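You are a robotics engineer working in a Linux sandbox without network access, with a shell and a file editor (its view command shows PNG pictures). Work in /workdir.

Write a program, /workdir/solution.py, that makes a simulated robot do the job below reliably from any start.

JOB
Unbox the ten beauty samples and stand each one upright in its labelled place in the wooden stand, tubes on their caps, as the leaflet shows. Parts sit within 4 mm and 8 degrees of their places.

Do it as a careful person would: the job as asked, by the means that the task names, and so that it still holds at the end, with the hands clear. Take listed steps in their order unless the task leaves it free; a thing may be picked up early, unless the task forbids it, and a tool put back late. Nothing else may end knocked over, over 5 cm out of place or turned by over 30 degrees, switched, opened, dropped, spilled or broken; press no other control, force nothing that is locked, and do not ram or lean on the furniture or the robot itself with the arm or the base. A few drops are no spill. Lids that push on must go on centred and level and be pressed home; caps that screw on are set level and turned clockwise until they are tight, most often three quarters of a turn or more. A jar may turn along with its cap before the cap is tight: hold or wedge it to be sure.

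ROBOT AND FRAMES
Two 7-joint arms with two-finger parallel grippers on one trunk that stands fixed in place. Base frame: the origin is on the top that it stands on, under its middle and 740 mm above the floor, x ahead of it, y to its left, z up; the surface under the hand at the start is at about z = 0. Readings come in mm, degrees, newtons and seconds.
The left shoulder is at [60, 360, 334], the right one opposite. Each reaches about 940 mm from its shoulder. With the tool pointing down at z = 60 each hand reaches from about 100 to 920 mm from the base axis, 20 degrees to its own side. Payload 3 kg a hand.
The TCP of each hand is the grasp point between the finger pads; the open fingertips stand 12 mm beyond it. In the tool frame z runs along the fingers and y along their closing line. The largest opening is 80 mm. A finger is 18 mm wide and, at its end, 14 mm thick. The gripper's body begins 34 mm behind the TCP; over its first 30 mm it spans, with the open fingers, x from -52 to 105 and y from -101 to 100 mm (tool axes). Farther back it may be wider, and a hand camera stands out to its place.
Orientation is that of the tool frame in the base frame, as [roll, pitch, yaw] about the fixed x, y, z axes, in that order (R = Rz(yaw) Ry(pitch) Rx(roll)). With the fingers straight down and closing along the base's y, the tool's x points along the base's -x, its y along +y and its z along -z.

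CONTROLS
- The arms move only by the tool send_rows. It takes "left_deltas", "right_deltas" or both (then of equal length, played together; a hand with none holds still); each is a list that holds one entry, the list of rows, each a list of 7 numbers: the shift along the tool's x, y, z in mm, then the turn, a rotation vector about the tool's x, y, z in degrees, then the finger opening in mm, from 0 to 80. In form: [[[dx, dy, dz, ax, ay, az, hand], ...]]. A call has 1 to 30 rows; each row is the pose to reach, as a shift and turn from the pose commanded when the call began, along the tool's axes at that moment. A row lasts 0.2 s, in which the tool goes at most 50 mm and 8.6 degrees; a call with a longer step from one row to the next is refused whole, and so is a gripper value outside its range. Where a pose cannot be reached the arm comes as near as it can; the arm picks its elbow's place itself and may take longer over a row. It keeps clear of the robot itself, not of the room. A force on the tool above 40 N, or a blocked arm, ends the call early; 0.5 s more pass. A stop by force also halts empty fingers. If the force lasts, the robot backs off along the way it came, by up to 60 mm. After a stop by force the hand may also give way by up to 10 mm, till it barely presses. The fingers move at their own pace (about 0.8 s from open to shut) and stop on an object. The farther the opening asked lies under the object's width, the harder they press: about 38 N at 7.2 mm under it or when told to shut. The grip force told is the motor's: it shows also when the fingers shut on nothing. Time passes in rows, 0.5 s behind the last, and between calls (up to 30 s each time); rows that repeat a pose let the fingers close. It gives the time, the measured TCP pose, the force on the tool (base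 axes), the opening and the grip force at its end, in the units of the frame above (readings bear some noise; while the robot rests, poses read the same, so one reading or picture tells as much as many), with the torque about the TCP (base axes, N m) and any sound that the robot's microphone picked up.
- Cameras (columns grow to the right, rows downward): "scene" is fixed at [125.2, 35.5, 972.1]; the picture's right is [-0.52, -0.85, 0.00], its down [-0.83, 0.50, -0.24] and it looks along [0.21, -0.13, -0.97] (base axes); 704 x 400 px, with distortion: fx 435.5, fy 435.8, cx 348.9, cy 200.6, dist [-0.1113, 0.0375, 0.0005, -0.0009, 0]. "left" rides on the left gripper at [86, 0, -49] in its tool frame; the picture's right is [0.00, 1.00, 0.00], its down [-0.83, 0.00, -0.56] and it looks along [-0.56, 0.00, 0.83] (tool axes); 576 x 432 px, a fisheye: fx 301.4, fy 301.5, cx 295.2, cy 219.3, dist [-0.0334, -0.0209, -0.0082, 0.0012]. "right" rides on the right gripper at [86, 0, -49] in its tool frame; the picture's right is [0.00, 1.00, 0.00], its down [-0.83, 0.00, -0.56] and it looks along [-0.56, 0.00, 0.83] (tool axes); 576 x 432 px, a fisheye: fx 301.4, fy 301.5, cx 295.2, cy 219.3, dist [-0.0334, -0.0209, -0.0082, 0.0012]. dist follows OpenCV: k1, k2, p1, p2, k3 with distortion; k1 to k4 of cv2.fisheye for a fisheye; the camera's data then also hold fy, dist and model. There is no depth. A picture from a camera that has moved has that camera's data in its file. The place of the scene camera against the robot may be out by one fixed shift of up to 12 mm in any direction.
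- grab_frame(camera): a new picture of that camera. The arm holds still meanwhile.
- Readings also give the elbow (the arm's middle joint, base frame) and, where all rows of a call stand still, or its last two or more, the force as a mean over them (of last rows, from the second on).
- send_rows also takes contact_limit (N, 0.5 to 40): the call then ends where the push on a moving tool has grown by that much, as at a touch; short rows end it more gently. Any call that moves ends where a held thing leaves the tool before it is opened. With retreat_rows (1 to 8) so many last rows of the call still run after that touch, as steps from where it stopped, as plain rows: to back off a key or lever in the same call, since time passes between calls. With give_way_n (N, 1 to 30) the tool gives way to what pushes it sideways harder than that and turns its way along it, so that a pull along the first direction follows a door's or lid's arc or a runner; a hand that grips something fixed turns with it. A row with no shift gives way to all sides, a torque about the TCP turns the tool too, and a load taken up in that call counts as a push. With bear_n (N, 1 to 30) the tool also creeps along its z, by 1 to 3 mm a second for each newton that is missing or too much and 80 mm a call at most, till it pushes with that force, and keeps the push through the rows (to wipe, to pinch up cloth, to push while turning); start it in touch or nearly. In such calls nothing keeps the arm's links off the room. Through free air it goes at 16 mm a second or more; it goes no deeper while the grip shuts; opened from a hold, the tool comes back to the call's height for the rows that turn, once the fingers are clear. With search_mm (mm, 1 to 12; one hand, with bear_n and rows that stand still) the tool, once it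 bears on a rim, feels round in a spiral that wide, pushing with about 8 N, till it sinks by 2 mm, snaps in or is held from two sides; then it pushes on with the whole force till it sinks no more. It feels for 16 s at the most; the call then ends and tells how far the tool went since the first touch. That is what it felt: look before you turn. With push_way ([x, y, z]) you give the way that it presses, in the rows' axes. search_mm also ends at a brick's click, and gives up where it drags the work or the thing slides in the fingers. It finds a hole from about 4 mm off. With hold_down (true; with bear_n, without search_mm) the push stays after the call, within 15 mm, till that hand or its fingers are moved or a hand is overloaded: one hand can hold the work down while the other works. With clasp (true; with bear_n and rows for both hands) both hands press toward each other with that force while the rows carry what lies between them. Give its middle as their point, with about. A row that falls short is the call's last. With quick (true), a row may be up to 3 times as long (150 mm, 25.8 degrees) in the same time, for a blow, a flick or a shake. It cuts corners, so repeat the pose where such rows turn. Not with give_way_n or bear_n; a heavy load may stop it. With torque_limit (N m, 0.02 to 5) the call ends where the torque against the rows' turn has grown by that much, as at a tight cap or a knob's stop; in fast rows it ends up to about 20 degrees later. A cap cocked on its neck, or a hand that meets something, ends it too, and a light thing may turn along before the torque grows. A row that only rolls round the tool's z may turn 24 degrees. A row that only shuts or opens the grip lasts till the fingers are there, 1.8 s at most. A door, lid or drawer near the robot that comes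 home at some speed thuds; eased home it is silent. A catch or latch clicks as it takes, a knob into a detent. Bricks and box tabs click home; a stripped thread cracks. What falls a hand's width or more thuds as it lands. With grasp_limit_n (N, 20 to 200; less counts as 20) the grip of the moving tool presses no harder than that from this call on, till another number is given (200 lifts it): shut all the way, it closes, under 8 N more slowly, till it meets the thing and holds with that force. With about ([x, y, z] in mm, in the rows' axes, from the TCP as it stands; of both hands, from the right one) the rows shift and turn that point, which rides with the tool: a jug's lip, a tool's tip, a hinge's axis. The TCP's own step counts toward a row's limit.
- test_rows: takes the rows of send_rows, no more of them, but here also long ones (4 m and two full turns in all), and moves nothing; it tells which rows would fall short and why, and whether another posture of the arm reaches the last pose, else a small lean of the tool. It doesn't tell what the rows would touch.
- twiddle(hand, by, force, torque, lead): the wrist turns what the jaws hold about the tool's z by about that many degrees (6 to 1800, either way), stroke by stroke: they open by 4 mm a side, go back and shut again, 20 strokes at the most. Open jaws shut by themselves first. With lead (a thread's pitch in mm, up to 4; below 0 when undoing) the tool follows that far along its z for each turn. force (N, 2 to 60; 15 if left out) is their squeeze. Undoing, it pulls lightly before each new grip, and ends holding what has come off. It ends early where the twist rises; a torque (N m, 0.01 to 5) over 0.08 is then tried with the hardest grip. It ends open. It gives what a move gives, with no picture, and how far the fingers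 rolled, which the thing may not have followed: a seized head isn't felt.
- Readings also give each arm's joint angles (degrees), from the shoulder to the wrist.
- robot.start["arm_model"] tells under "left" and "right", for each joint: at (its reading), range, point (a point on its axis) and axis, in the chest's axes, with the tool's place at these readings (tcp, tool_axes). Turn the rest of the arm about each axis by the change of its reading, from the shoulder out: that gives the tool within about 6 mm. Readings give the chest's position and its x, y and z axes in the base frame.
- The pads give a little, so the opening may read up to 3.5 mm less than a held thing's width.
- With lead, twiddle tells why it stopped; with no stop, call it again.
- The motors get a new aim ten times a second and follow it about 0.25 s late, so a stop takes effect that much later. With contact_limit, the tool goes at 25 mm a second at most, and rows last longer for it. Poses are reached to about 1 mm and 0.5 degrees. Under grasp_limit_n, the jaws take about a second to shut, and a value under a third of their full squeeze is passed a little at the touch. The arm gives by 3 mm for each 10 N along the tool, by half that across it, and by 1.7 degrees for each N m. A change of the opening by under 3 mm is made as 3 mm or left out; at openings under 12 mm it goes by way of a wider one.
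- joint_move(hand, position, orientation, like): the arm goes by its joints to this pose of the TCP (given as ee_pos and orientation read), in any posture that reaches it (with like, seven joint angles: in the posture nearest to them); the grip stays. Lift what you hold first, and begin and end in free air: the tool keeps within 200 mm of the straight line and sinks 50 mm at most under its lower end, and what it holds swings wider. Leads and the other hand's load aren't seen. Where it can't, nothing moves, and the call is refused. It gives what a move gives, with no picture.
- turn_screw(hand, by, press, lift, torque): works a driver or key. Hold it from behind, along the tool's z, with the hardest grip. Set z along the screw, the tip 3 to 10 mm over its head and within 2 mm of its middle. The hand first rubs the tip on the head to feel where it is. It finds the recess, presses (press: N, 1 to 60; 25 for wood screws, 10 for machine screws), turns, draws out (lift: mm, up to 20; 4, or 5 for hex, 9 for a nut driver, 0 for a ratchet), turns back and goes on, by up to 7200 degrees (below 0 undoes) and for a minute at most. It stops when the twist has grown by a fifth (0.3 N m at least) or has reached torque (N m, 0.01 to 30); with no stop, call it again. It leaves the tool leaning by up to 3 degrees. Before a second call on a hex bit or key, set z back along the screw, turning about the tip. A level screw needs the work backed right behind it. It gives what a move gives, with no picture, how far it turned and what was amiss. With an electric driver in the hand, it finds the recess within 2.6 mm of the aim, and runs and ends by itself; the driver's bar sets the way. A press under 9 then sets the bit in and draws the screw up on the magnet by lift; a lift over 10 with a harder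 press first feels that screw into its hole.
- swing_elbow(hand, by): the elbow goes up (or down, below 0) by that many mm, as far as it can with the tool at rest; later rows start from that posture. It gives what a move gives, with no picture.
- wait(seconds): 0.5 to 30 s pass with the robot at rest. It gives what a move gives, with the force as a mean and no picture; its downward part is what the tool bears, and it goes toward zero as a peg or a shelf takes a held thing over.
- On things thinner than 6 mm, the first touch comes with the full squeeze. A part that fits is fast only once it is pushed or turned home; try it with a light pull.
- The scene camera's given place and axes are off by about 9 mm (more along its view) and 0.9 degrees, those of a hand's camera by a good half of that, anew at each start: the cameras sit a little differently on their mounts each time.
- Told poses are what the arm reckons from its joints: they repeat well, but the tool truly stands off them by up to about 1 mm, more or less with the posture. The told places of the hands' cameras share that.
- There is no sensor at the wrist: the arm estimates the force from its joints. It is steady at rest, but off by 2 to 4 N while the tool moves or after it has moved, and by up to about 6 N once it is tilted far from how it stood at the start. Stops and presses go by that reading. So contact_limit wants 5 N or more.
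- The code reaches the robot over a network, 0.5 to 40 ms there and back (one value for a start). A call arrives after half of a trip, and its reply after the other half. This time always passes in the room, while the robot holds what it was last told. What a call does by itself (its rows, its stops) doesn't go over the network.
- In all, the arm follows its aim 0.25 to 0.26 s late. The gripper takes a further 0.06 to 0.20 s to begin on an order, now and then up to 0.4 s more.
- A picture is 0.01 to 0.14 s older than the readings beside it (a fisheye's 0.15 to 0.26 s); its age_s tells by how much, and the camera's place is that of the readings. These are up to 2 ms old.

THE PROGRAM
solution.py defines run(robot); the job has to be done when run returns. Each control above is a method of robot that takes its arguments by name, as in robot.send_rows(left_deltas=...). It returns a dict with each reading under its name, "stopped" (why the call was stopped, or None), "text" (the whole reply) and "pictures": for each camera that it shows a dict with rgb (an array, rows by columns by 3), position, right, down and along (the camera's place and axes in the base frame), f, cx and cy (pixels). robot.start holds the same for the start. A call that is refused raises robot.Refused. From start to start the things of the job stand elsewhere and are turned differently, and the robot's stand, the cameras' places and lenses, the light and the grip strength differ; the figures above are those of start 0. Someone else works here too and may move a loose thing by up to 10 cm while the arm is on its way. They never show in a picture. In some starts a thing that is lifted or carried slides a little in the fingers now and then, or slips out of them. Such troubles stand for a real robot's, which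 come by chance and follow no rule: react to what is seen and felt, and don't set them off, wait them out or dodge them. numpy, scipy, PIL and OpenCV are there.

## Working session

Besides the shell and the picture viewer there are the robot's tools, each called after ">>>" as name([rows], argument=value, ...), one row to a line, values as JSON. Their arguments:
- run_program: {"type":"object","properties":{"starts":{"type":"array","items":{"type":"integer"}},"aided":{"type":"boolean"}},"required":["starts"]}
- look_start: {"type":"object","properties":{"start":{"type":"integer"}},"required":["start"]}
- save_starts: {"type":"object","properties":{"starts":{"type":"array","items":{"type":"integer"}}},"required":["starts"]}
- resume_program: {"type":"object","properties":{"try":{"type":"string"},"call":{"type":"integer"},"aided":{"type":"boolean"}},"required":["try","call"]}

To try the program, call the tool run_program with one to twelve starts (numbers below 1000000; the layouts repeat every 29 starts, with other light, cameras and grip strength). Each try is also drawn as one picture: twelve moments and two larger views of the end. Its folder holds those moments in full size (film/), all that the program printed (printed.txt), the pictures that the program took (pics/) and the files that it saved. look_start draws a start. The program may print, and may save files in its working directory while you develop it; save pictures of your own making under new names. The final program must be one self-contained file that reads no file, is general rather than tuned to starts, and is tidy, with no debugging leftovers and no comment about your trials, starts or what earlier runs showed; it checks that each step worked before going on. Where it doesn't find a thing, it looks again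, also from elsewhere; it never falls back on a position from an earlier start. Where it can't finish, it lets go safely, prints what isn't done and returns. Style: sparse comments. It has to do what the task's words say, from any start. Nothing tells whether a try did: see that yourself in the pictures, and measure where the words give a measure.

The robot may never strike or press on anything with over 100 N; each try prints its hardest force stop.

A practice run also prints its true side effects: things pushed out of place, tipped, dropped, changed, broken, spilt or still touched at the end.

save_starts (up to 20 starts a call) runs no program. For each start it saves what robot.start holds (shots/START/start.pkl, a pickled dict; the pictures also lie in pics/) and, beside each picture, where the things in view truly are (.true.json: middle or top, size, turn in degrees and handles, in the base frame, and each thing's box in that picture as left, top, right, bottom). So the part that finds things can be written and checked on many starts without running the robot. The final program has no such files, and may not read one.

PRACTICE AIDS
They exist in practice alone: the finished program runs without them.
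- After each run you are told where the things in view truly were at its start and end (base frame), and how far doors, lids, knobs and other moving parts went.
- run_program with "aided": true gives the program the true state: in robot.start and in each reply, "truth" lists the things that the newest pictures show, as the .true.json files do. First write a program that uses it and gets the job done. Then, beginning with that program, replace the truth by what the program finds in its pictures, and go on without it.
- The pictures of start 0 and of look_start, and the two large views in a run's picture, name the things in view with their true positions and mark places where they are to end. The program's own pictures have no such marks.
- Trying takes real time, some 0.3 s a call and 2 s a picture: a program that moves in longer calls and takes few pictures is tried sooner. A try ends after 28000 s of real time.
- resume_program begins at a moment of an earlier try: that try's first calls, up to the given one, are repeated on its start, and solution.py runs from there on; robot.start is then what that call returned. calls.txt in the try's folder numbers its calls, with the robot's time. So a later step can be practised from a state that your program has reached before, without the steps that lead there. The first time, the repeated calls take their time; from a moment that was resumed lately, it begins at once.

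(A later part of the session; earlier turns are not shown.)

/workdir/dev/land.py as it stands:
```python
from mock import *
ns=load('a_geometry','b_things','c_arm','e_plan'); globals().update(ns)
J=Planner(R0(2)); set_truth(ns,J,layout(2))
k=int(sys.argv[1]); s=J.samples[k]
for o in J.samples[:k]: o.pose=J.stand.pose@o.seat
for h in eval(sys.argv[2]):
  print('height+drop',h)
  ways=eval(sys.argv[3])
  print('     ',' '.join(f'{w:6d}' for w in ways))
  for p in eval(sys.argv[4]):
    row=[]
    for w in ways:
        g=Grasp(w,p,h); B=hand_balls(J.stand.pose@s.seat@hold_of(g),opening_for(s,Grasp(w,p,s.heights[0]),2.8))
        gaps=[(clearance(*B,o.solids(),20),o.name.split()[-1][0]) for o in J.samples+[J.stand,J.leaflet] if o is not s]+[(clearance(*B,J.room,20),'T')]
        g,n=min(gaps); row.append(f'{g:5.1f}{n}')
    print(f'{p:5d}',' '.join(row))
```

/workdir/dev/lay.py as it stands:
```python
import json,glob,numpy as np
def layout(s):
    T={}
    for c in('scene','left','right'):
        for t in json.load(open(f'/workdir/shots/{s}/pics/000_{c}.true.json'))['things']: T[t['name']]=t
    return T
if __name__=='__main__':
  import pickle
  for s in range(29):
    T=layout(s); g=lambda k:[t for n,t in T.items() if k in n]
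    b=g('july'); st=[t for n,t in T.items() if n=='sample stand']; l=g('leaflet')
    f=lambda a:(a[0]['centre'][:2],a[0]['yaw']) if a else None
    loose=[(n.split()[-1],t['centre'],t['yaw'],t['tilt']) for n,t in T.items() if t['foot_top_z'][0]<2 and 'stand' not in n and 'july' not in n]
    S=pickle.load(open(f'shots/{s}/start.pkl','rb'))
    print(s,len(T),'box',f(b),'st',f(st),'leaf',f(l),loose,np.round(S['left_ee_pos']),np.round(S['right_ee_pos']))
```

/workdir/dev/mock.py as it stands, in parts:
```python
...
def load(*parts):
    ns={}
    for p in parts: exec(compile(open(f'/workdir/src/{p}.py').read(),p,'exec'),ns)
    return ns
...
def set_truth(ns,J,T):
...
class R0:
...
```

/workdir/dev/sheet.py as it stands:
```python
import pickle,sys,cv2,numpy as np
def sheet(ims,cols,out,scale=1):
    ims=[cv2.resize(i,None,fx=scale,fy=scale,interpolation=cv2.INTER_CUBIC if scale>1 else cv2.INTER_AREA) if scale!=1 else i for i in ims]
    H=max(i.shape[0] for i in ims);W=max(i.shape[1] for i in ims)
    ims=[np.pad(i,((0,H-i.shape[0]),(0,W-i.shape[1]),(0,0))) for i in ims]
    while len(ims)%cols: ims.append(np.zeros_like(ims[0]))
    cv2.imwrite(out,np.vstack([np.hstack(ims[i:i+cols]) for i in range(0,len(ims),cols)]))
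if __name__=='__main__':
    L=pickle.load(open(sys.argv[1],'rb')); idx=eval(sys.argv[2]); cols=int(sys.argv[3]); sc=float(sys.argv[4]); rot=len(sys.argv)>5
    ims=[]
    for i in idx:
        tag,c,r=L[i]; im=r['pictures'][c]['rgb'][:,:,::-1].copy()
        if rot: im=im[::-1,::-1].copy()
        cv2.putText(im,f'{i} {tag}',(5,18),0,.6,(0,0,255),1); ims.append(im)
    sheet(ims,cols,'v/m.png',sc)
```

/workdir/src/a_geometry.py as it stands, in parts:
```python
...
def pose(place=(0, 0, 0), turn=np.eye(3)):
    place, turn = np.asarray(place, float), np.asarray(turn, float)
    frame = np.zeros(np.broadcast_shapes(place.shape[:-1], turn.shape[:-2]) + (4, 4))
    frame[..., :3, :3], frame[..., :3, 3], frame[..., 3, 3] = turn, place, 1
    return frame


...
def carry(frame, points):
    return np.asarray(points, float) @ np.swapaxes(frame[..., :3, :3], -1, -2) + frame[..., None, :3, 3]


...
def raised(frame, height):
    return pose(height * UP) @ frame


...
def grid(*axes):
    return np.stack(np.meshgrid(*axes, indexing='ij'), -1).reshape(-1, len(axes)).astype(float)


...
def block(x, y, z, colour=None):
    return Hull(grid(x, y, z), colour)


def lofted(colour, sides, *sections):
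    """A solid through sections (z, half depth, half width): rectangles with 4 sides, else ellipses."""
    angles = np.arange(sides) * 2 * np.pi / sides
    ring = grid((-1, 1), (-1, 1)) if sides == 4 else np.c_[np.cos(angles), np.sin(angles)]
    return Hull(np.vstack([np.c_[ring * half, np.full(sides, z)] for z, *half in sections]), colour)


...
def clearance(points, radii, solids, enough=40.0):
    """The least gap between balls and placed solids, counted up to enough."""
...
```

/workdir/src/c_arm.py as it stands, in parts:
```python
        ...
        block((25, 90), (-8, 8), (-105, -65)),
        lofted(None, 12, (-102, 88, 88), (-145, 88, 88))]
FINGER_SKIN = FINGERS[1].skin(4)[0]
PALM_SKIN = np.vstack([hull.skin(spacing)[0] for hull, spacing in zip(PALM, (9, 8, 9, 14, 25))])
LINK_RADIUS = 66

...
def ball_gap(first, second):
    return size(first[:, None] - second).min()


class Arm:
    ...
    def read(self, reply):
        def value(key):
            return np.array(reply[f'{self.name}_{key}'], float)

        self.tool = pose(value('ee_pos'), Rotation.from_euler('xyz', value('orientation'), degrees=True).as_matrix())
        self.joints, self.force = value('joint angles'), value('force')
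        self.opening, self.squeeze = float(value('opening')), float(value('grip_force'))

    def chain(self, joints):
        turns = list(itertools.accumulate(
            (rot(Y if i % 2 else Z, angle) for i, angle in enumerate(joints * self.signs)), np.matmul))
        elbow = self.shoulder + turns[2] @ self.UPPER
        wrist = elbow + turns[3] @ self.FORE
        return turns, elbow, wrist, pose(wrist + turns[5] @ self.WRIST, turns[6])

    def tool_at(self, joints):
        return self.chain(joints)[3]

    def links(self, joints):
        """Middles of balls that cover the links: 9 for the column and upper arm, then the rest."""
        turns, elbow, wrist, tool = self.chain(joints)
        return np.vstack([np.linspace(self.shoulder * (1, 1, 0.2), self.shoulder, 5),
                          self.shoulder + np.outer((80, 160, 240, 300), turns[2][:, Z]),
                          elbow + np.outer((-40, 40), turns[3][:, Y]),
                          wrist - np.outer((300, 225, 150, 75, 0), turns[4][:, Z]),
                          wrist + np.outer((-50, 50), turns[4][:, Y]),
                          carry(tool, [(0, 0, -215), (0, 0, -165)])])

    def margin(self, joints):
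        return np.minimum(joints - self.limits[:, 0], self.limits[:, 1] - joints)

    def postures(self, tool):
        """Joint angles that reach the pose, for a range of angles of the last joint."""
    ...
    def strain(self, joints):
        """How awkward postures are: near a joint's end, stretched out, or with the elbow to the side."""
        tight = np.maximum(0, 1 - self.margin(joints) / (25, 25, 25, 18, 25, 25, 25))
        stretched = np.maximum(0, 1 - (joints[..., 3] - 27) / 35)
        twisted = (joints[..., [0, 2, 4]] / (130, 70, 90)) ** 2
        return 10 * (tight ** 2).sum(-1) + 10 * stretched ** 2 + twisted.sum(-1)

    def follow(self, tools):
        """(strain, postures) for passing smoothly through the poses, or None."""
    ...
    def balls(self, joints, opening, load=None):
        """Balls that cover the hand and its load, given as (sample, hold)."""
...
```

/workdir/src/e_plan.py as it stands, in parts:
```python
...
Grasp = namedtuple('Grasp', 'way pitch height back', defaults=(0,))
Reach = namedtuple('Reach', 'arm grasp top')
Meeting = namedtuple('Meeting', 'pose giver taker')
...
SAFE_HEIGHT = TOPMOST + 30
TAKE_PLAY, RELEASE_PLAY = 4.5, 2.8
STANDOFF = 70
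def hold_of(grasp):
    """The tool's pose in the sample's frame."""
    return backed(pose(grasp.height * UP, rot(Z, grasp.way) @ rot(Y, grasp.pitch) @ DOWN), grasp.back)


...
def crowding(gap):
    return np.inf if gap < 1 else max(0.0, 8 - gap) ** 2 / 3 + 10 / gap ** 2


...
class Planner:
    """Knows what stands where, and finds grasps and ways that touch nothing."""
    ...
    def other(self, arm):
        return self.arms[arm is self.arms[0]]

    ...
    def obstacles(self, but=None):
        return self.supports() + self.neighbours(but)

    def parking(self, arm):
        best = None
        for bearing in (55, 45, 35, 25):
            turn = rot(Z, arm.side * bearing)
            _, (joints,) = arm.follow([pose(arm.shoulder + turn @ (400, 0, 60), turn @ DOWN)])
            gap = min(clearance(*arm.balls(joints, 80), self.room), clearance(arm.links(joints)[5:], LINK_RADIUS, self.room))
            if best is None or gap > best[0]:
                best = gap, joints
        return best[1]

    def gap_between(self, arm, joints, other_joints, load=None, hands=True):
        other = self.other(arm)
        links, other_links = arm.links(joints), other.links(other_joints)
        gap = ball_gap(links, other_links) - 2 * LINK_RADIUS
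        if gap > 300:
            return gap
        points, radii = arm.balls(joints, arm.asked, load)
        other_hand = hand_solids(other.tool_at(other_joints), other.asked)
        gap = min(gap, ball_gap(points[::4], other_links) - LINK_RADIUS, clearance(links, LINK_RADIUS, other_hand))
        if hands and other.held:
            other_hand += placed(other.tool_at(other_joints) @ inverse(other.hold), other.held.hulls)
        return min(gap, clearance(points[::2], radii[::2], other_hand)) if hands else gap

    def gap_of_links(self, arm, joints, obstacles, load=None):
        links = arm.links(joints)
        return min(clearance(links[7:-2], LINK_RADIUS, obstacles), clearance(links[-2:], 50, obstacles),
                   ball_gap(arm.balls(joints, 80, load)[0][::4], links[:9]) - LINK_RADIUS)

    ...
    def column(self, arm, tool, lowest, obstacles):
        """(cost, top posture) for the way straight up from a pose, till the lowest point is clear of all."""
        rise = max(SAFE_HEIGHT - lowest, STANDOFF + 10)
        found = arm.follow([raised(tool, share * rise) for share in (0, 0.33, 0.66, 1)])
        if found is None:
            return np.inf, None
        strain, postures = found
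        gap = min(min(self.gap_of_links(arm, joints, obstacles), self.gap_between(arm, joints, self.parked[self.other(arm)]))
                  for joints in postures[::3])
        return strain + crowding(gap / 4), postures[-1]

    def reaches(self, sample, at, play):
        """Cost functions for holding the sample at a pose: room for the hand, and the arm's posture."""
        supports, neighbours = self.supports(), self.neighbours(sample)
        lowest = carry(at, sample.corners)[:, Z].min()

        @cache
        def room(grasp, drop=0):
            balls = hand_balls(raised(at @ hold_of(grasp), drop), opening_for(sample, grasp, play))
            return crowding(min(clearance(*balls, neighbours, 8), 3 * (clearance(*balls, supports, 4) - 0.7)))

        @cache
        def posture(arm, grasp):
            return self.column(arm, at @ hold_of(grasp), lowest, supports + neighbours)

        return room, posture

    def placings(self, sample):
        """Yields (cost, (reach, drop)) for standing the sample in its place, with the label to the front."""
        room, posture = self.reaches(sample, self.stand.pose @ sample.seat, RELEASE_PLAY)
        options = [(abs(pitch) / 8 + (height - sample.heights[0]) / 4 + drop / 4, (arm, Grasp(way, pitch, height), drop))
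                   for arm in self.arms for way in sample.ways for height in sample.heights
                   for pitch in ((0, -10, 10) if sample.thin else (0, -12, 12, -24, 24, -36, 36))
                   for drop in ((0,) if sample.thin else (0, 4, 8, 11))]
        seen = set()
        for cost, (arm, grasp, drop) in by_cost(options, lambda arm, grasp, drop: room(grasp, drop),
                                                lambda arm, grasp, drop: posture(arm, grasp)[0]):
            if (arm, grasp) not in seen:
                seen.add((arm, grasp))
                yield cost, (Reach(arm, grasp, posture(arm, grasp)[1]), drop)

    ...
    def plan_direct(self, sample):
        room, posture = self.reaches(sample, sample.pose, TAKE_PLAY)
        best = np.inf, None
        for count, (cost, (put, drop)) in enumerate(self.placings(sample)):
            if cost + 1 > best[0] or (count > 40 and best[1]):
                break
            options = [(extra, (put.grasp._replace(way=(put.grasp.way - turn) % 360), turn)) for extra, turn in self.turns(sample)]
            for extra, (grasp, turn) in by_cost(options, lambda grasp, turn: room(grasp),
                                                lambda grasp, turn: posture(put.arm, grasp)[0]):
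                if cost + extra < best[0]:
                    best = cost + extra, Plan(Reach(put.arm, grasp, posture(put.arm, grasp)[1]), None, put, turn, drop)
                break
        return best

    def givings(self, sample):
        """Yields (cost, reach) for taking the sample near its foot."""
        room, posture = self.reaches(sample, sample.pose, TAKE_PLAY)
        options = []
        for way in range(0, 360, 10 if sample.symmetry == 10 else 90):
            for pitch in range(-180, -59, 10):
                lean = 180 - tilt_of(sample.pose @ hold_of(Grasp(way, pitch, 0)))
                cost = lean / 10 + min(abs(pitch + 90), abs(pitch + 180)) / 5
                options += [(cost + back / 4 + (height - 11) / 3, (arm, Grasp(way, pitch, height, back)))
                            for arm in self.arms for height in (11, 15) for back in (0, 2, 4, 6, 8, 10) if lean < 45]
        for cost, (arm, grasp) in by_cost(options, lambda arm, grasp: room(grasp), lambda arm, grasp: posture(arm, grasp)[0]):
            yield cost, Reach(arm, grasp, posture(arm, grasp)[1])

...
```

```bash
cd /workdir/src && python3 - <<'E'
s=open('c_arm.py').read()
s=s.replace("        lofted(None, 12, (-102, 88, 88), (-145, 88, 88))]","        block((-28, 28), (-98, 98), (-140, -100)),\n        lofted(None, 12, (-100, 47, 47), (-190, 47, 47))]")
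s=s.replace("(9, 8, 9, 14, 25))","(9, 8, 9, 14, 22, 22))").replace("LINK_RADIUS = 66","LINK_RADIUS = 58")
a=s.index("    def links(self"); b=s.index("    def margin(")
s=s[:a]+'''    def links(self, joints):
        """Middles of balls that cover the links; the first 12 are the column and the upper arm."""
        turns, elbow, wrist, tool = self.chain(joints)
        return np.vstack([self.shoulder * (1, 1, 0) + (15, 0, 10),
                          np.linspace(self.shoulder * (1, 1, 0.25), self.shoulder, 5),
                          self.shoulder + np.outer((-70, 70), turns[1][:, Y]),
                          self.shoulder + np.outer((75, 145, 215), turns[2][:, Z]),
                          elbow - turns[2] @ (45, 0, 55),
                          elbow + np.outer((-55, 55), turns[3][:, Y]),
                          wrist - np.outer((330, 270, 210, 140, 70), turns[4][:, Z]),
                          wrist + np.outer((-60, 0, 60), turns[4][:, Y]),
                          carry(tool, [(0, 0, -215)])])

'''+s[b:]
open('c_arm.py','w').write(s)
s=open('e_plan.py').read()
s=s.replace("Reach = namedtuple('Reach', 'arm grasp top')","Reach = namedtuple('Reach', 'arm grasp top aside')")
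a=s.index("    def parking(self"); b=s.index("    def gap_between(")
s=s[:a]+'''    def parking(self, arm):
        """Postures in which the arm keeps out of the other's way."""
        postures = [np.array([-bearing, *rest], float)
                    for rest in ((-20, 0, 135, 0, 65, -45), (-50, 0, 112, 0, 40, -45)) for bearing in (55, 30, 0)]
        gaps = [min(clearance(*arm.balls(joints, 80), self.room), clearance(arm.links(joints)[8:], LINK_RADIUS, self.room))
                for joints in postures]
        return [joints for joints, gap in zip(postures, gaps) if gap > max(gaps) - 10]

'''+s[b:]
s=s.replace('''        return min(clearance(links[7:-2], LINK_RADIUS, obstacles), clearance(links[-2:], 50, obstacles),
                   ball_gap(arm.balls(joints, 80, load)[0][::4], links[:9]) - LINK_RADIUS)''','''        return min(clearance(links[8:], LINK_RADIUS, obstacles), ball_gap(links[-5:], links[:11]) - 2 * LINK_RADIUS,
                   ball_gap(arm.balls(joints, 80, load)[0][::4], links[:12]) - LINK_RADIUS)''')
a=s.index('        """(cost, top posture)'); b=s.index("    def reaches(")
s=s[:a]+'''        """(cost, top posture, other arm's posture) for the way straight up from a pose, till all is cleared."""
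        rise = max(SAFE_HEIGHT - lowest, STANDOFF + 10)
        found = arm.follow([raised(tool, share * rise) for share in (0, 0.33, 0.66, 1)])
        if found is None:
            return np.inf, None, None
        strain, postures = found
        best = -np.inf, None
        for aside in self.parked[self.other(arm)]:
            gap = min(self.gap_between(arm, joints, aside) for joints in postures[::3])
            if gap > best[0] + 3:
                best = gap, aside
            if gap >= 40:
                break
        gap = min(best[0], *(self.gap_of_links(arm, joints, obstacles) for joints in postures[::3]))
        return strain + crowding(gap / 3.5), postures[-1], best[1]

'''+s[b:]
s=s.replace("posture(arm, grasp)[1])","*posture(arm, grasp)[1:])").replace("posture(put.arm, grasp)[1])","*posture(put.arm, grasp)[1:])")
s=s.replace("for pitch in range(-180, -59, 10):","for pitch in (*range(-180, -59, 10), *range(90, 171, 10)):")
s=s.replace("cost = lean / 10 + min(abs(pitch + 90), abs(pitch + 180)) / 5","cost = lean / 10 + min(abs(abs(pitch) - 90), 180 - abs(pitch)) / 8 + 6 * (pitch > 0)")
s=s.replace("(height - 11) / 3","(height - 11) / 4").replace("for height in (11, 15) for back in (0, 2, 4, 6, 8, 10) if lean < 45]","for height in (11, 15, 26, 34) for back in (0, 2, 4, 6, 8, 10)\n                            if lean < 45 and height < max(12, 0.4 * sample.length)]")
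open('e_plan.py','w').write(s)
E
cd ..; cat > dev/dbg.py <<'E'
from mock import *
ns=load('a_geometry','b_things','c_arm','e_plan'); globals().update(ns)
np.set_printoptions(precision=1,suppress=True,linewidth=160)
J=Planner(R0(int(sys.argv[1]))); set_truth(ns,J,layout(int(sys.argv[1])))
for a in J.arms:
    for q in J.parked[a]: print(a.name,q,a.tool_at(q)[:3,3],a.chain(q)[1],a.chain(q)[2])
k=int(sys.argv[2]); s=J.samples[k]
for o in J.samples[:k]: o.pose=J.stand.pose@o.seat
for c,(r,d) in itertools.islice(J.placings(s),8): print(round(c,1),r.arm.name,tuple(r.grasp),d,r.top,r.aside)
room,post=J.reaches(s,J.stand.pose@s.seat,2.8); room2,post2=J.reaches(s,s.pose,4.5)
for g in eval(sys.argv[3]):
    g=Grasp(*g); print(g,room(g,11),[post(a,g) for a in J.arms],room2(g),[post2(a,g)[0] for a in J.arms])
E
cd dev; python3 dbg.py 2 8 "[(35,-12,42)]"
```

```text
right [-55. -20.   0. 135.   0.  65. -45.] [ 312.4 -720.7  364.6] [  42.3 -335.   659.2] [ 261.9 -648.6  571.6]
right [-30. -20.   0. 135.   0.  65. -45.] [ 441.1 -580.2  364.6] [  33.3 -344.7  659.2] [ 364.9 -536.2  571.6]
right [  0. -20.   0. 135.   0.  65. -45.] [ 500.1 -360.   364.6] [  29.2 -360.   659.2] [ 412.1 -360.   571.6]
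right [-55. -50.   0. 112.   0.  40. -45.] [ 250.3 -632.   896.5] [ -48.6 -205.1  600.3] [ 123.6 -451.2  853.4]
right [-30. -50.   0. 112.   0.  40. -45.] [ 347.4 -526.   896.5] [-103.9 -265.5  600.3] [ 156.2 -415.6  853.4]
right [  0. -50.   0. 112.   0.  40. -45.] [ 391.9 -360.   896.5] [-129.2 -360.   600.3] [ 171.1 -360.   853.4]
left [-55. -20.   0. 135.   0.  65. -45.] [312.4 720.7 364.6] [ 42.3 335.  659.2] [261.9 648.6 571.6]
left [-30. -20.   0. 135.   0.  65. -45.] [441.1 580.2 364.6] [ 33.3 344.7 659.2] [364.9 536.2 571.6]
left [  0. -20.   0. 135.   0.  65. -45.] [500.1 360.  364.6] [ 29.2 360.  659.2] [412.1 360.  571.6]
left [-55. -50.   0. 112.   0.  40. -45.] [250.3 632.  896.5] [-48.6 205.1 600.3] [123.6 451.2 853.4]
left [-30. -50.   0. 112.   0.  40. -45.] [347.4 526.  896.5] [-103.9  265.5  600.3] [156.2 415.6 853.4]
left [  0. -50.   0. 112.   0.  40. -45.] [391.9 360.  896.5] [-129.2  360.   600.3] [171.1 360.  853.4]
16.8 right (40, -24, 39, 0) 11 [  62.6  -33.1  -41.1  162.2  144.2  -24.1 -167.5] [-55. -20.   0. 135.   0.  65. -45.]
16.8 right (220, 24, 39, 0) 11 [ 62.6 -33.1 -41.1 162.2 144.2 -24.1  12.5] [-55. -20.   0. 135.   0.  65. -45.]
16.9 right (40, -24, 42, 0) 8 [  62.6  -33.6  -41.   162.   144.2  -24.8 -167.5] [-55. -20.   0. 135.   0.  65. -45.]
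16.9 right (220, 24, 42, 0) 8 [ 62.6 -33.6 -41.  162.  144.2 -24.8  12.5] [-55. -20.   0. 135.   0.  65. -45.]
19.2 right (35, -24, 39, 0) 11 [  59.5  -31.6  -36.2  163.   143.6  -23.1 -160. ] [-55. -20.   0. 135.   0.  65. -45.]
19.2 right (35, -24, 42, 0) 8 [  59.6  -32.2  -36.2  162.8  143.6  -23.8 -160. ] [-55. -20.   0. 135.   0.  65. -45.]
20.3 left (330, 0, 42, 0) 11 [57.2 34.4 12.9 88.8 -8.6 57.8 42.5] [-55. -20.   0. 135.   0.  65. -45.]
21.1 right (30, -24, 39, 0) 0 [  56.2  -30.1  -30.9  163.7  143.1  -22.3 -152.5] [-55. -20.   0. 135.   0.  65. -45.]
Grasp(way=35, pitch=-12, height=42, back=0) 3.012906515930559 [(inf, None, None), (np.float64(inf), array([101.7,  43.5, -41.5,  85. ,  17.3,  63.7,  95. ]), array([  0., -20.,   0., 135.,   0.,  65., -45.]))] 0.15625 [np.float64(0.2916984818460486), np.float64(1.4175482838427351)]
```

```bash
cd /workdir/src && sed -i 's/(25, 25, 25, 18, 25, 25, 25)/(25, 20, 25, 15, 25, 20, 14)/' c_arm.py && sed -i 's/(-50, 0, 112, 0, 40, -45)/(-46, 0, 120, 0, 68, -45)/' e_plan.py && cd .. && python3 dev/mock.py "[2,15,22,26]" | cut -c1-170 | grep -v "sachet\|can\|polish\|vial"
```

```text
245 1068
layout 2 [ 356. -220.]
  mask tube       5.8  1.2s take r (0, -90, 11, 2) 3.4 put l (270, 0, 76, 0) 10.0 turn 0 drop 4 [ 62  51   4  54  -3  75 -25] 
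        meet [420.   0. 300.] u [0.   0.77 0.64] [ 32. -12.   8. 142.  60.  36. -95.] [ 26. -30.  -5. 148.  56.  55. -10.]
  hand cream      5.0  0.9s take l (0, -90, 11, 4) 3.6 put r (0, 0, 68, 0) 18.9 turn 0 drop 0 [ 45 -22  -1 158   0  44  45] 
        meet [420.   0. 300.] u [ 0.   -0.77  0.64] [ 31. -12.  10. 142.  60.  37. -95.] [ 29. -29.  -6. 149.  56.  53.  80.]
  lipstick        5.2  0.2s take l (0, 0, 68, 0) 30.1 put l (0, 0, 68, 0) 7.4 turn 0 drop 8 [ 55  24  13 101  -6  56  70] 
  lip balm       17.1  5.2s take l (30, 0, 39, 0) 7.0 put l (30, 0, 39, 0) 1.9 turn 0 drop 0 [ 57  35  13  89  -9  58 102] 
  serum carton    6.6  1.7s take r (0, -90, 11, 6) 4.0 put l (0, 12, 62, 0) 9.6 turn 0 drop 0 [59 49 13 61  1 76 68] 
        meet [420.   0. 300.] u [0.59 0.49 0.64] [ 29. -14.  16. 154.  -4.  -1.  10.] [  6.  15.  10. 102.  47. 103.  50.]
layout 15 [ 306. -320.]
  mask tube      18.4  1.6s take r (0, -90, 11, 2) 3.4 put l (270, -24, 88, 0) 5.7 turn 0 drop 11 [ 62  53  12  57  -1  48 -22] 
        meet [420.   0. 300.] u [0.   0.77 0.64] [ -7.   6.  37. 121.  46.  77. -92.] [ 42. -42.  -7. 159.  23.  28.  62.]
  hand cream      7.6  1.7s take r (0, -90, 11, 6) 5.6 put l (0, 0, 68, 0) 16.3 turn 0 drop 0 [ 53  15  16 115  -5  51  72] 
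        meet [420.   0. 300.] u [0.   0.77 0.64] [ 30. -12.  11. 142.  60.  37. -95.] [ 29. -29.  -6. 149.  56.  53.  80.]
  lipstick       13.9  1.1s take l (180, -24, 71, 0) 5.7 put l (180, -24, 71, 0) 5.4 turn 0 drop 4 [  55   47   20   64    8   79 -112] 
  lip balm       40.7  5.1s take r (45, 36, 39, 0) 4.0 put r (225, 36, 39, 0) 2.8 turn 180 drop 11 [  16  -30  -64  166 -160  -29 -108] 
  serum carton   28.0  1.6s take l (0, -80, 11, 8) 4.5 put r (0, 24, 72, 0) 3.1 turn 0 drop 11 [ 50 -74 -63 160 -47 104  32] 
        meet [420.   0. 300.] u [ 0.   -0.5   0.87] [  23.  -13.   14.  144.   77.   42. -110.] [ 25. -29.  -2. 147.  63.  56.  78.]
layout 22 [ 306. -270.]
  mask tube      10.0  1.5s take r (0, -90, 11, 2) 3.4 put l (90, 12, 82, 0) 7.4 turn 0 drop 8 [  52   50   26   62  -18   60 -195] 
        meet [420.   0. 300.] u [-0.38  0.32  0.87] [  16.    8.   11.  119.   52.   87. -132.] [ 36. -38.  15. 148. -12.  42. -70.]
  hand cream      5.5  1.5s take r (0, -90, 11, 4) 3.6 put l (0, 0, 68, 0) 18.9 turn 0 drop 0 [ 44   8  24 125  -4  48  70] 
        meet [420.   0. 300.] u [0.   0.77 0.64] [ 31. -12.  10. 142.  60.  37. -95.] [ 28. -29.  -6. 149.  56.  53.  80.]
  lipstick        6.8  0.4s take l (0, 12, 68, 0) 28.9 put l (0, 12, 68, 0) 7.1 turn 0 drop 8 [58 32 13 88  5 65 68] 
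   lip balm NONE 5.6
  serum carton   37.1  2.4s take l (0, -80, 11, 8) 4.5 put r (0, 24, 72, 0) 3.1 turn 0 drop 11 [ 60 -80 -65 161 -46 106  45] 
        meet [420.   0. 300.] u [ 0.   -0.5   0.87] [  23.  -13.   14.  144.   77.   42. -110.] [ 25. -29.  -2. 147.  63.  56.  78.]
layout 26 [ 306. -120.]
  mask tube      36.3  3.4s take r (0, -70, 11, 8) 6.8 put l (270, 0, 88, 0) 18.0 turn 0 drop 0 [ 54  25  12  96  -6  59 -22] 
        meet [420.   0. 300.] u [0.   0.77 0.64] [ 31. -10.  11. 137.  25.  42. -65.] [ 32. -32. -11. 149.  52.  54.  -8.]
  hand cream      5.0  1.6s take r (0, -90, 11, 4) 3.6 put l (0, 0, 68, 0) 18.9 turn 0 drop 0 [ 36 -15  23 150   8  44  52] 
        meet [420.   0. 300.] u [0.   0.77 0.64] [ 31. -12.   9. 142.  60.  37. -95.] [ 29. -29.  -6. 149.  56.  53.  80.]
  lipstick        7.0  0.7s take l (0, 12, 68, 0) 28.9 put l (0, 12, 68, 0) 7.1 turn 0 drop 8 [ 50   9  14 122  10  55  58] 
  lip balm       27.1  6.8s take l (180, 0, 39, 0) 7.0 put l (30, 0, 39, 0) 1.9 turn 210 drop 0 [ 54  16  15 118  -6  47 102] 
  serum carton   10.0  2.0s take r (0, -80, 11, 8) 4.5 put l (0, 12, 62, 0) 9.6 turn 0 drop 0 [ 55  25  14 100   6  60  65] 
        meet [420.   0. 300.] u [0.59 0.49 0.64] [ 37. -14.   9. 149.  -2.  16.   8.] [  6.  15.  10. 103.  47. 103.  50.]
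```

```bash
cd /workdir/src && sed -i 's/TAKE_PLAY, RELEASE_PLAY = 4.5, 2.8/TAKE_PLAY, RELEASE_PLAY = 4.5, 2.0/' e_plan.py; cd ../dev; sed -i 's/,2\.8)/,2.0)/; s/,2\.8,/,2.0,/' land.py dbg.py mock.py; cat > dbg2.py <<'E'
from mock import *
ns=load('a_geometry','b_things','c_arm','e_plan'); globals().update(ns)
np.set_printoptions(precision=0,suppress=True,linewidth=160)
for n in eval(sys.argv[1]):
  J=Planner(R0(n)); set_truth(ns,J,layout(n))
  s=J.samples[int(sys.argv[2])]
  for g in eval(sys.argv[3]):
    for a in J.arms:
        q=a.postures(J.stand.pose@s.seat@hold_of(Grasp(*g)))
        if len(q):
            st=a.strain(q); o=np.argsort(st)
            print(n,g,a.name,[(round(st[i],1),q[i].round().astype(int).tolist()) for i in o[[0,min(len(o)-1,3)]]])
E
python3 dbg2.py "[2,22,15]" 8 "[(35,-12,53),(30,-6,53),(30,0,53)]"; python3 land.py 8 "[53,56,58]" "[320,325,330,335,340,350,0,10,20,25,28,30,33,35]" "(-18,-12,-6,0,6,12)"
```

```text
2 (35, -12, 53) right [(np.float64(2.3), [19, 8, 9, 161, 130, 0, -138]), (np.float64(2.3), [11, 8, 16, 160, 134, -1, -142])]
2 (35, -12, 53) left [(np.float64(0.5), [85, 50, -18, 86, 3, 49, 105]), (np.float64(0.7), [81, 50, -14, 86, -1, 49, 108])]
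2 (30, -6, 53) right [(np.float64(1.9), [29, 12, -32, 160, -116, -11, 85]), (np.float64(2.0), [31, 12, -34, 161, -112, -11, 80])]
2 (30, -6, 53) left [(np.float64(0.3), [68, 47, 1, 88, -9, 46, 105]), (np.float64(0.4), [79, 48, -12, 88, 4, 45, 98])]
2 (30, 0, 53) right [(np.float64(3.7), [-14, 20, 39, 150, 140, -19, -148]), (np.float64(3.8), [-17, 20, 43, 151, 135, -20, -142])]
2 (30, 0, 53) left [(np.float64(0.2), [61, 47, 8, 89, -9, 44, 102]), (np.float64(0.3), [68, 47, 0, 89, 0, 44, 98])]
22 (35, -12, 53) right [(np.float64(6.7), [-30, 4, 46, 168, 143, 2, -162]), (np.float64(6.8), [-20, 3, 37, 169, 140, 3, -158])]
22 (35, -12, 53) left [(np.float64(0.7), [94, 59, -26, 74, 14, 56, 105]), (np.float64(0.9), [100, 62, -36, 73, 25, 58, 100])]
22 (30, -6, 53) right [(np.float64(4.0), [-22, 7, 9, 165, -141, -5, 98]), (np.float64(4.1), [-20, 8, 8, 164, -144, -5, 102])]
22 (30, -6, 53) left [(np.float64(0.4), [79, 53, -7, 78, 0, 51, 105]), (np.float64(0.6), [89, 56, -21, 77, 15, 52, 98])]
22 (30, 0, 53) right [(np.float64(2.9), [-21, 12, 40, 161, 140, -13, -152]), (np.float64(3.0), [33, 12, -40, 161, -141, -13, 105])]
22 (30, 0, 53) left [(np.float64(0.3), [70, 52, 4, 79, -4, 48, 105]), (np.float64(0.4), [80, 53, -10, 79, 10, 49, 98])]
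15 (35, -12, 53) right [(np.float64(5.9), [-86, 14, 49, 166, -143, -1, 70]), (np.float64(6.1), [-83, 14, 49, 165, -146, -2, 75])]
15 (35, -12, 53) left [(np.float64(2.8), [92, 74, -35, 46, 24, 70, 105]), (np.float64(3.6), [85, 71, -19, 47, 7, 68, 110])]
15 (30, -6, 53) right [(np.float64(3.7), [-36, 8, 9, 164, -140, -6, 82]), (np.float64(3.8), [-35, 9, 9, 163, -144, -6, 88])]
15 (30, -6, 53) left [(np.float64(0.9), [80, 66, -8, 54, 2, 62, 105]), (np.float64(1.1), [76, 66, -2, 54, -5, 62, 108])]
15 (30, 0, 53) right [(np.float64(2.9), [21, 13, -41, 161, -139, -13, 90]), (np.float64(2.9), [19, 13, -39, 160, -141, -13, 92])]
15 (30, 0, 53) left [(np.float64(0.5), [72, 64, 3, 58, -3, 58, 105]), (np.float64(0.7), [83, 65, -16, 57, 16, 59, 98])]
height+drop 53
         320    325    330    335    340    350      0     10     20     25     28     30     33     35
  -18  -0.9s  -0.0l  -0.8l  -1.7l  -4.2l  -4.3l  -3.2l  -2.2l   0.2l   1.8l   2.2l   2.9l   4.7l   5.3l
  -12  -2.3s   1.5l   0.1l  -0.6l  -3.7l  -4.1l  -3.2l  -2.3l  -1.3l   1.5l   2.1l   2.6l   4.4l   5.1s
   -6  -1.2s  -1.1s   1.2l   0.5l  -3.0l  -3.6l  -3.2l  -2.9l  -2.7l   0.9l   1.7l   2.4l   4.2l   1.9t
    0  -0.9s  -2.8s   2.0s   1.1l  -1.7l  -2.8l  -2.8l  -3.7l  -3.3l  -0.4l   1.4l   2.2l  -0.1t  -2.9t
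    6  -1.8s  -2.8s  -2.1s   1.7l  -1.0l  -2.6l  -3.2l  -3.9l  -3.7l  -1.6l  -0.9c  -1.7t  -4.2t  -4.1t
   12  -5.7c  -3.5c  -4.0s  -0.6s  -1.5c  -7.5c  -7.6c  -7.5c  -7.5c  -7.5c  -7.3c  -5.3c  -5.4t  -6.4t
height+drop 56
         320    325    330    335    340    350      0     10     20     25     28     30     33     35
  -18  -0.6s   0.8l   0.0l  -1.7l  -2.7l  -2.9l  -2.0l  -1.1l   1.1l   1.8l   2.2l   2.9l   4.7l   5.3l
  -12  -2.0s   2.3l   0.6l  -0.6l  -2.4l  -2.8l  -2.0l  -1.3l   0.8l   1.5l   2.1l   2.6l   4.4l   5.7l
   -6  -1.2s  -0.8s   1.2l   0.5l  -2.0l  -2.6l  -2.0l  -1.5l   0.1l   0.9l   1.7l   2.4l   4.2l   2.1t
    0  -0.8s  -2.5s   2.0s   1.1l  -1.7l  -2.4l  -2.0l  -1.7l  -0.8l  -0.4l   1.4l   2.2l   0.3t  -2.5t
    6  -1.5s  -2.6s  -1.9s   1.7l  -1.0l  -2.2l  -2.0l  -1.9l  -1.8l  -1.6l   0.1c  -1.4t  -3.9t  -3.6t
   12  -5.7c  -2.1c  -3.7s  -0.2s  -1.5c  -6.0c  -7.6c  -7.5c  -6.6c  -4.5c  -4.5c  -4.5c  -4.9t  -5.9t
height+drop 58
         320    325    330    335    340    350      0     10     20     25     28     30     33     35
  -18  -0.4s   1.6l   0.0l  -1.3l  -2.7l  -2.9l  -2.0l  -1.0l   1.1l   1.8l   2.2l   2.9l   4.7l   5.3l
  -12  -1.7s   2.7l   0.6l  -0.4l  -2.4l  -2.7l  -1.8l  -1.0l   0.9l   1.5l   2.1l   2.6l   4.4l   5.7l
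   -6  -0.3s  -0.5s   1.3l   0.5l  -1.8l  -1.8l  -1.8l  -1.0l   0.6l   1.2l   1.7l   2.4l   4.2l   2.3t
    0  -0.8s  -2.3s   2.7l   1.1l  -1.1l  -1.1l  -1.4l  -1.1l   0.4l   1.0l   1.4l   2.2l   0.5t  -2.2t
    6  -1.5s  -2.4s  -1.0s   1.7l  -0.5l  -1.3c  -1.4l  -1.4l  -1.3c  -0.3c   0.3c  -1.1t  -3.8t  -3.3t
   12  -5.7c  -1.8s  -3.5s   1.1s  -1.5c  -6.0c  -7.6c  -7.5c  -6.6c  -3.4c  -2.5c  -3.1t  -4.6t  -5.6t
```

```bash
cd /workdir/dev; cat > dbg3.py <<'E'
from mock import *
ns=load('a_geometry','b_things','c_arm','e_plan'); globals().update(ns)
np.set_printoptions(precision=0,suppress=True,linewidth=160)
for n in eval(sys.argv[1]):
  J=Planner(R0(n)); set_truth(ns,J,layout(n))
  s=J.samples[int(sys.argv[2])]; a=J.arms[0]
  for g in eval(sys.argv[3]):
    for h in (0,40,80,120,160,200):
        q=a.postures(raised(J.stand.pose@s.seat@hold_of(Grasp(*g)),h))
        if len(q):
            st=a.strain(q); o=np.argsort(st); print(n,g,h,len(q),[(round(float(st[i]),1),q[i].round().astype(int).tolist()) for i in o[[0,len(o)//3]]],round(J.gap_of_links(a,q[o[0]],J.obstacles(s))))
        else: print(n,g,h,None)
E
python3 dbg3.py "[2,22,15]" 8 "[(35,-12,53)]"
```

```text
2 (35, -12, 53) 0 101 [(2.3, [19, 8, 9, 161, 130, 0, -138]), (4.0, [78, 9, -45, 165, 117, 8, -118])] 40
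2 (35, -12, 53) 40 99 [(2.4, [13, 3, -16, 160, -136, -12, 100]), (4.7, [115, -10, -90, 160, 135, -12, -148])] 40
2 (35, -12, 53) 80 66 [(5.0, [-56, -9, 55, 159, -138, -22, 105]), (7.4, [-90, 16, 114, 158, 143, -21, -158])] 40
2 (35, -12, 53) 120 14 [(11.0, [78, -22, -54, 156, 147, -29, -162]), (13.2, [71, -18, -50, 155, 155, -27, -172])] 40
2 (35, -12, 53) 160 None
2 (35, -12, 53) 200 None
22 (35, -12, 53) 0 61 [(6.7, [-30, 4, 46, 168, 143, 2, -162]), (8.4, [-71, 12, 54, 166, -152, 1, 98])] 40
22 (35, -12, 53) 40 52 [(7.3, [34, -5, -52, 168, -143, -9, 90]), (9.1, [69, -11, -58, 167, 152, -9, -178])] 36
22 (35, -12, 53) 80 44 [(7.9, [-25, -12, 10, 168, -146, -20, 98]), (9.4, [63, -25, -47, 169, 138, -22, -160])] 40
22 (35, -12, 53) 120 8 [(14.9, [49, -28, -37, 165, 154, -29, -180]), (15.6, [-23, -20, 11, 165, -154, -29, 110])] 29
22 (35, -12, 53) 160 None
22 (35, -12, 53) 200 None
15 (35, -12, 53) 0 74 [(5.9, [-86, 14, 49, 166, -143, -1, 70]), (7.8, [-96, 16, 55, 169, -131, 2, 52])] 23
15 (35, -12, 53) 40 63 [(6.6, [65, -16, -68, 167, 143, -12, -182]), (8.0, [65, -14, -71, 165, 150, -12, -192])] 4
15 (35, -12, 53) 80 54 [(7.8, [-40, -10, 9, 166, -145, -22, 82]), (9.9, [48, -22, -53, 165, 153, -21, -195])] 40
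15 (35, -12, 53) 120 None
15 (35, -12, 53) 160 None
15 (35, -12, 53) 200 None
```

View /workdir/runs/006_start2/film.png

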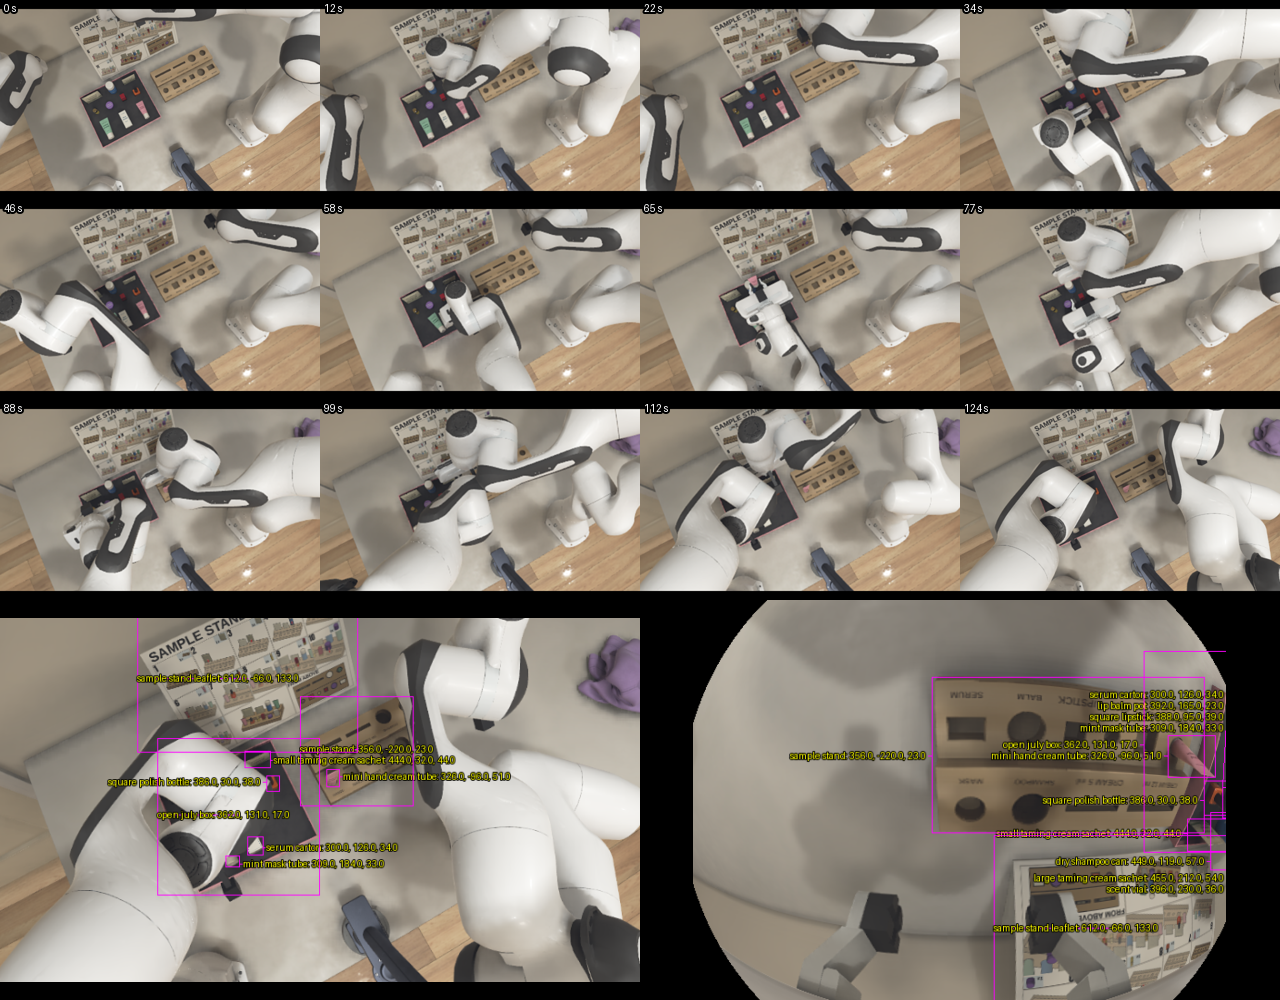

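```bash
cd /workdir/dev; ls ../runs/006_start2/film; cat > ov_links.py <<'E'
from mock import *
import cv2
ns=load('a_geometry','b_things','c_arm','e_plan'); globals().update(ns)
L=pickle.load(open('../runs/006_start2/log.pkl','rb')); st=L[-1][2]['state']; print(st['t'])
R=R0(2); J=Planner(R); p=R.start['pictures']['scene']
import glob
im=cv2.imread(sorted(glob.glob('../runs/006_start2/film/11*'))[0]); k=im.shape[1]/704; im=cv2.resize(im,None,fx=2/k,fy=2/k)
M=np.array([p['right'],p['down'],p['along']]); K=np.array([[p['f'],0,p['cx']],[0,p['fy'],p['cy']],[0,0,1]])
def pr(P):
    c=(P-p['position'])@M.T; return cv2.projectPoints(c,np.zeros(3),np.zeros(3),K,p['dist'])[0][:,0]*2,c[:,2]
for a in J.arms:
    q=np.array(st[a.name+'_joint angles']); print(q); B=a.links(q); uv,z=pr(B)
    for i,(u,d) in enumerate(zip(uv,z)):
        if abs(u).max()<3000: cv2.circle(im,tuple(u.astype(int)),int(2*58*p['f']/d),(0,0,255) if i==21 else (255,0,0) if i==19 else (0,160,0),1)
for u in pr(grid((-35,35),(-35,35),np.arange(0,800,100)))[0]: cv2.circle(im,tuple(u.astype(int)),2,(0,255,255),-1)
cv2.imwrite('../v/m.png',im)
E
python3 ov_links.py
```

```text
00_0s.png
01_12s.png
02_22s.png
03_34s.png
04_46s.png
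05_58s.png
06_65s.png
07_77s.png
08_88s.png
09_99s.png
10_112s.png
11_124s.png
124.2
[-43.8 -67.8  56.9 171.4  54.5  72.4 -36.6]
[  34.2  -11.9   15.4  148.9  162.9  -32.7 -117. ]
```

View /workdir/v/m.png

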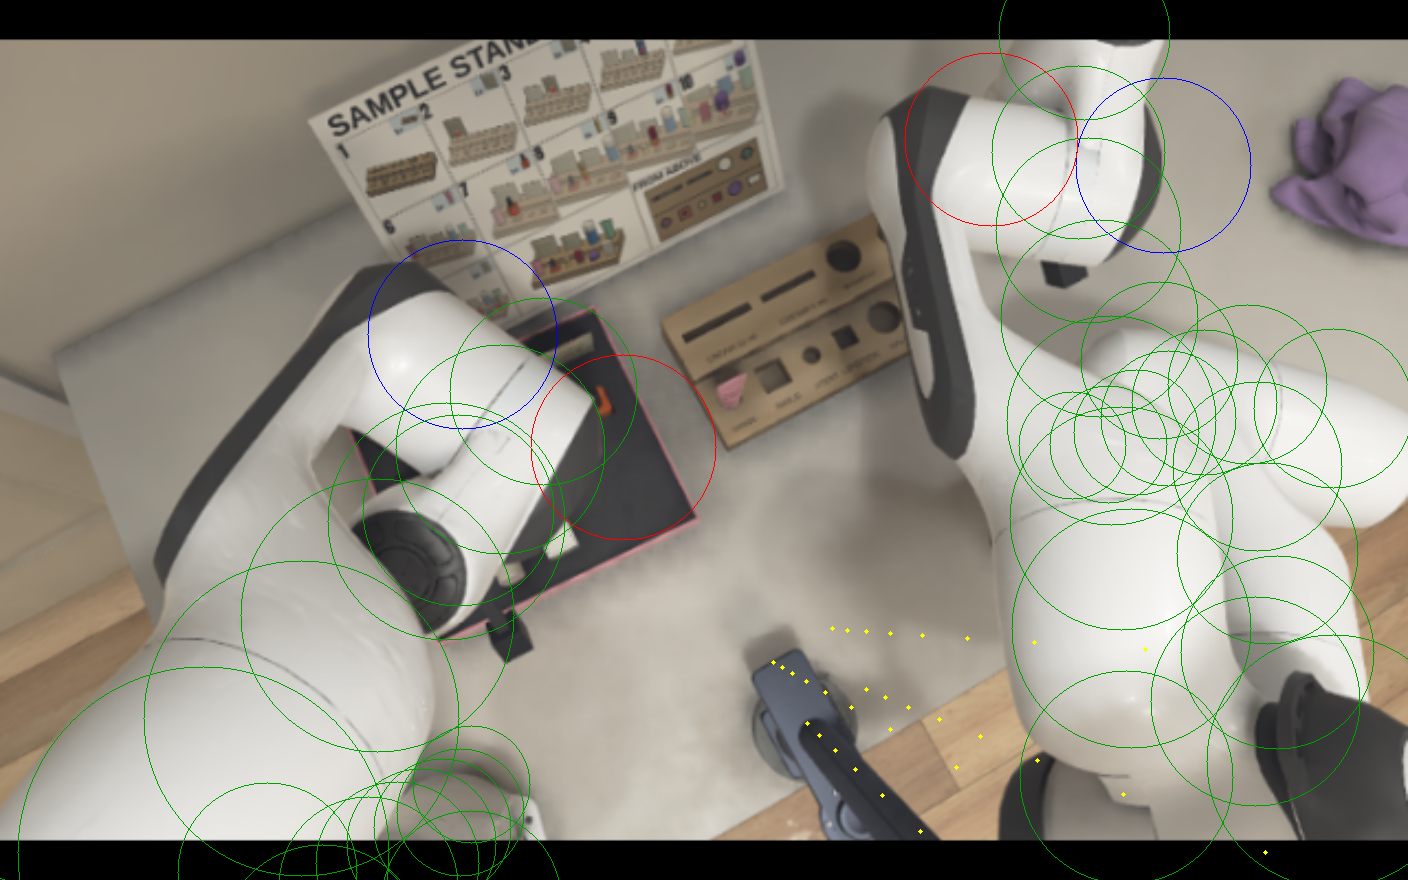

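```bash
cd /workdir; python3 - <<'E'
import pickle,cv2,numpy as np,sys
sys.path.insert(0,'dev')
from sheet import sheet
ims=[]
for s in range(40):
    S=pickle.load(open(f'shots/{s}/start.pkl','rb')); p=S['pictures']['scene']
    d=np.array([0,0,200])-p['position']; c=np.array([p['right'],p['down'],p['along']])@d
    u=c[:2]/c[2]*p['f']+[p['cx'],p['cy']]
    if p['position'][2]<850 and c[2]>0 and 0<u[0]<704 and 0<u[1]<420:
        im=p['rgb'][:,:,::-1].copy(); cv2.putText(im,f"{s} {p['position']}",(5,15),0,.5,(0,0,255),1); ims.append(im); print(s,p['position'],u)
sheet(ims[:4],2,'v/m.png',1)
E
```

```text
3 [  10.  -617.3  627.5] [ 53.45851392 286.7225858 ]
8 [ 178.2 -716.8  459. ] [115.99015031 193.17090539]
12 [ 52.1 602.7 672.5] [549.96673572 239.0504851 ]
13 [ 118.7 -720.   404.8] [ 71.39692931 203.07114173]
15 [ -11.8 -659.1  790.6] [ 89.12234861 266.08124516]
17 [ 211.1 -797.5  357.4] [120.56017917 183.89669009]
19 [ 23.2 653.6 656.7] [621.59556463 270.03490861]
24 [117.8 659.3 795.4] [658.33454484 195.07262115]
29 [ 35.8 604.5 653.4] [635.61312658 279.43836516]
30 [-18.2 740.2 740.1] [634.10358921 257.84141387]
36 [ -25.8 1172.4  432.4] [546.96661239 199.25865161]
```

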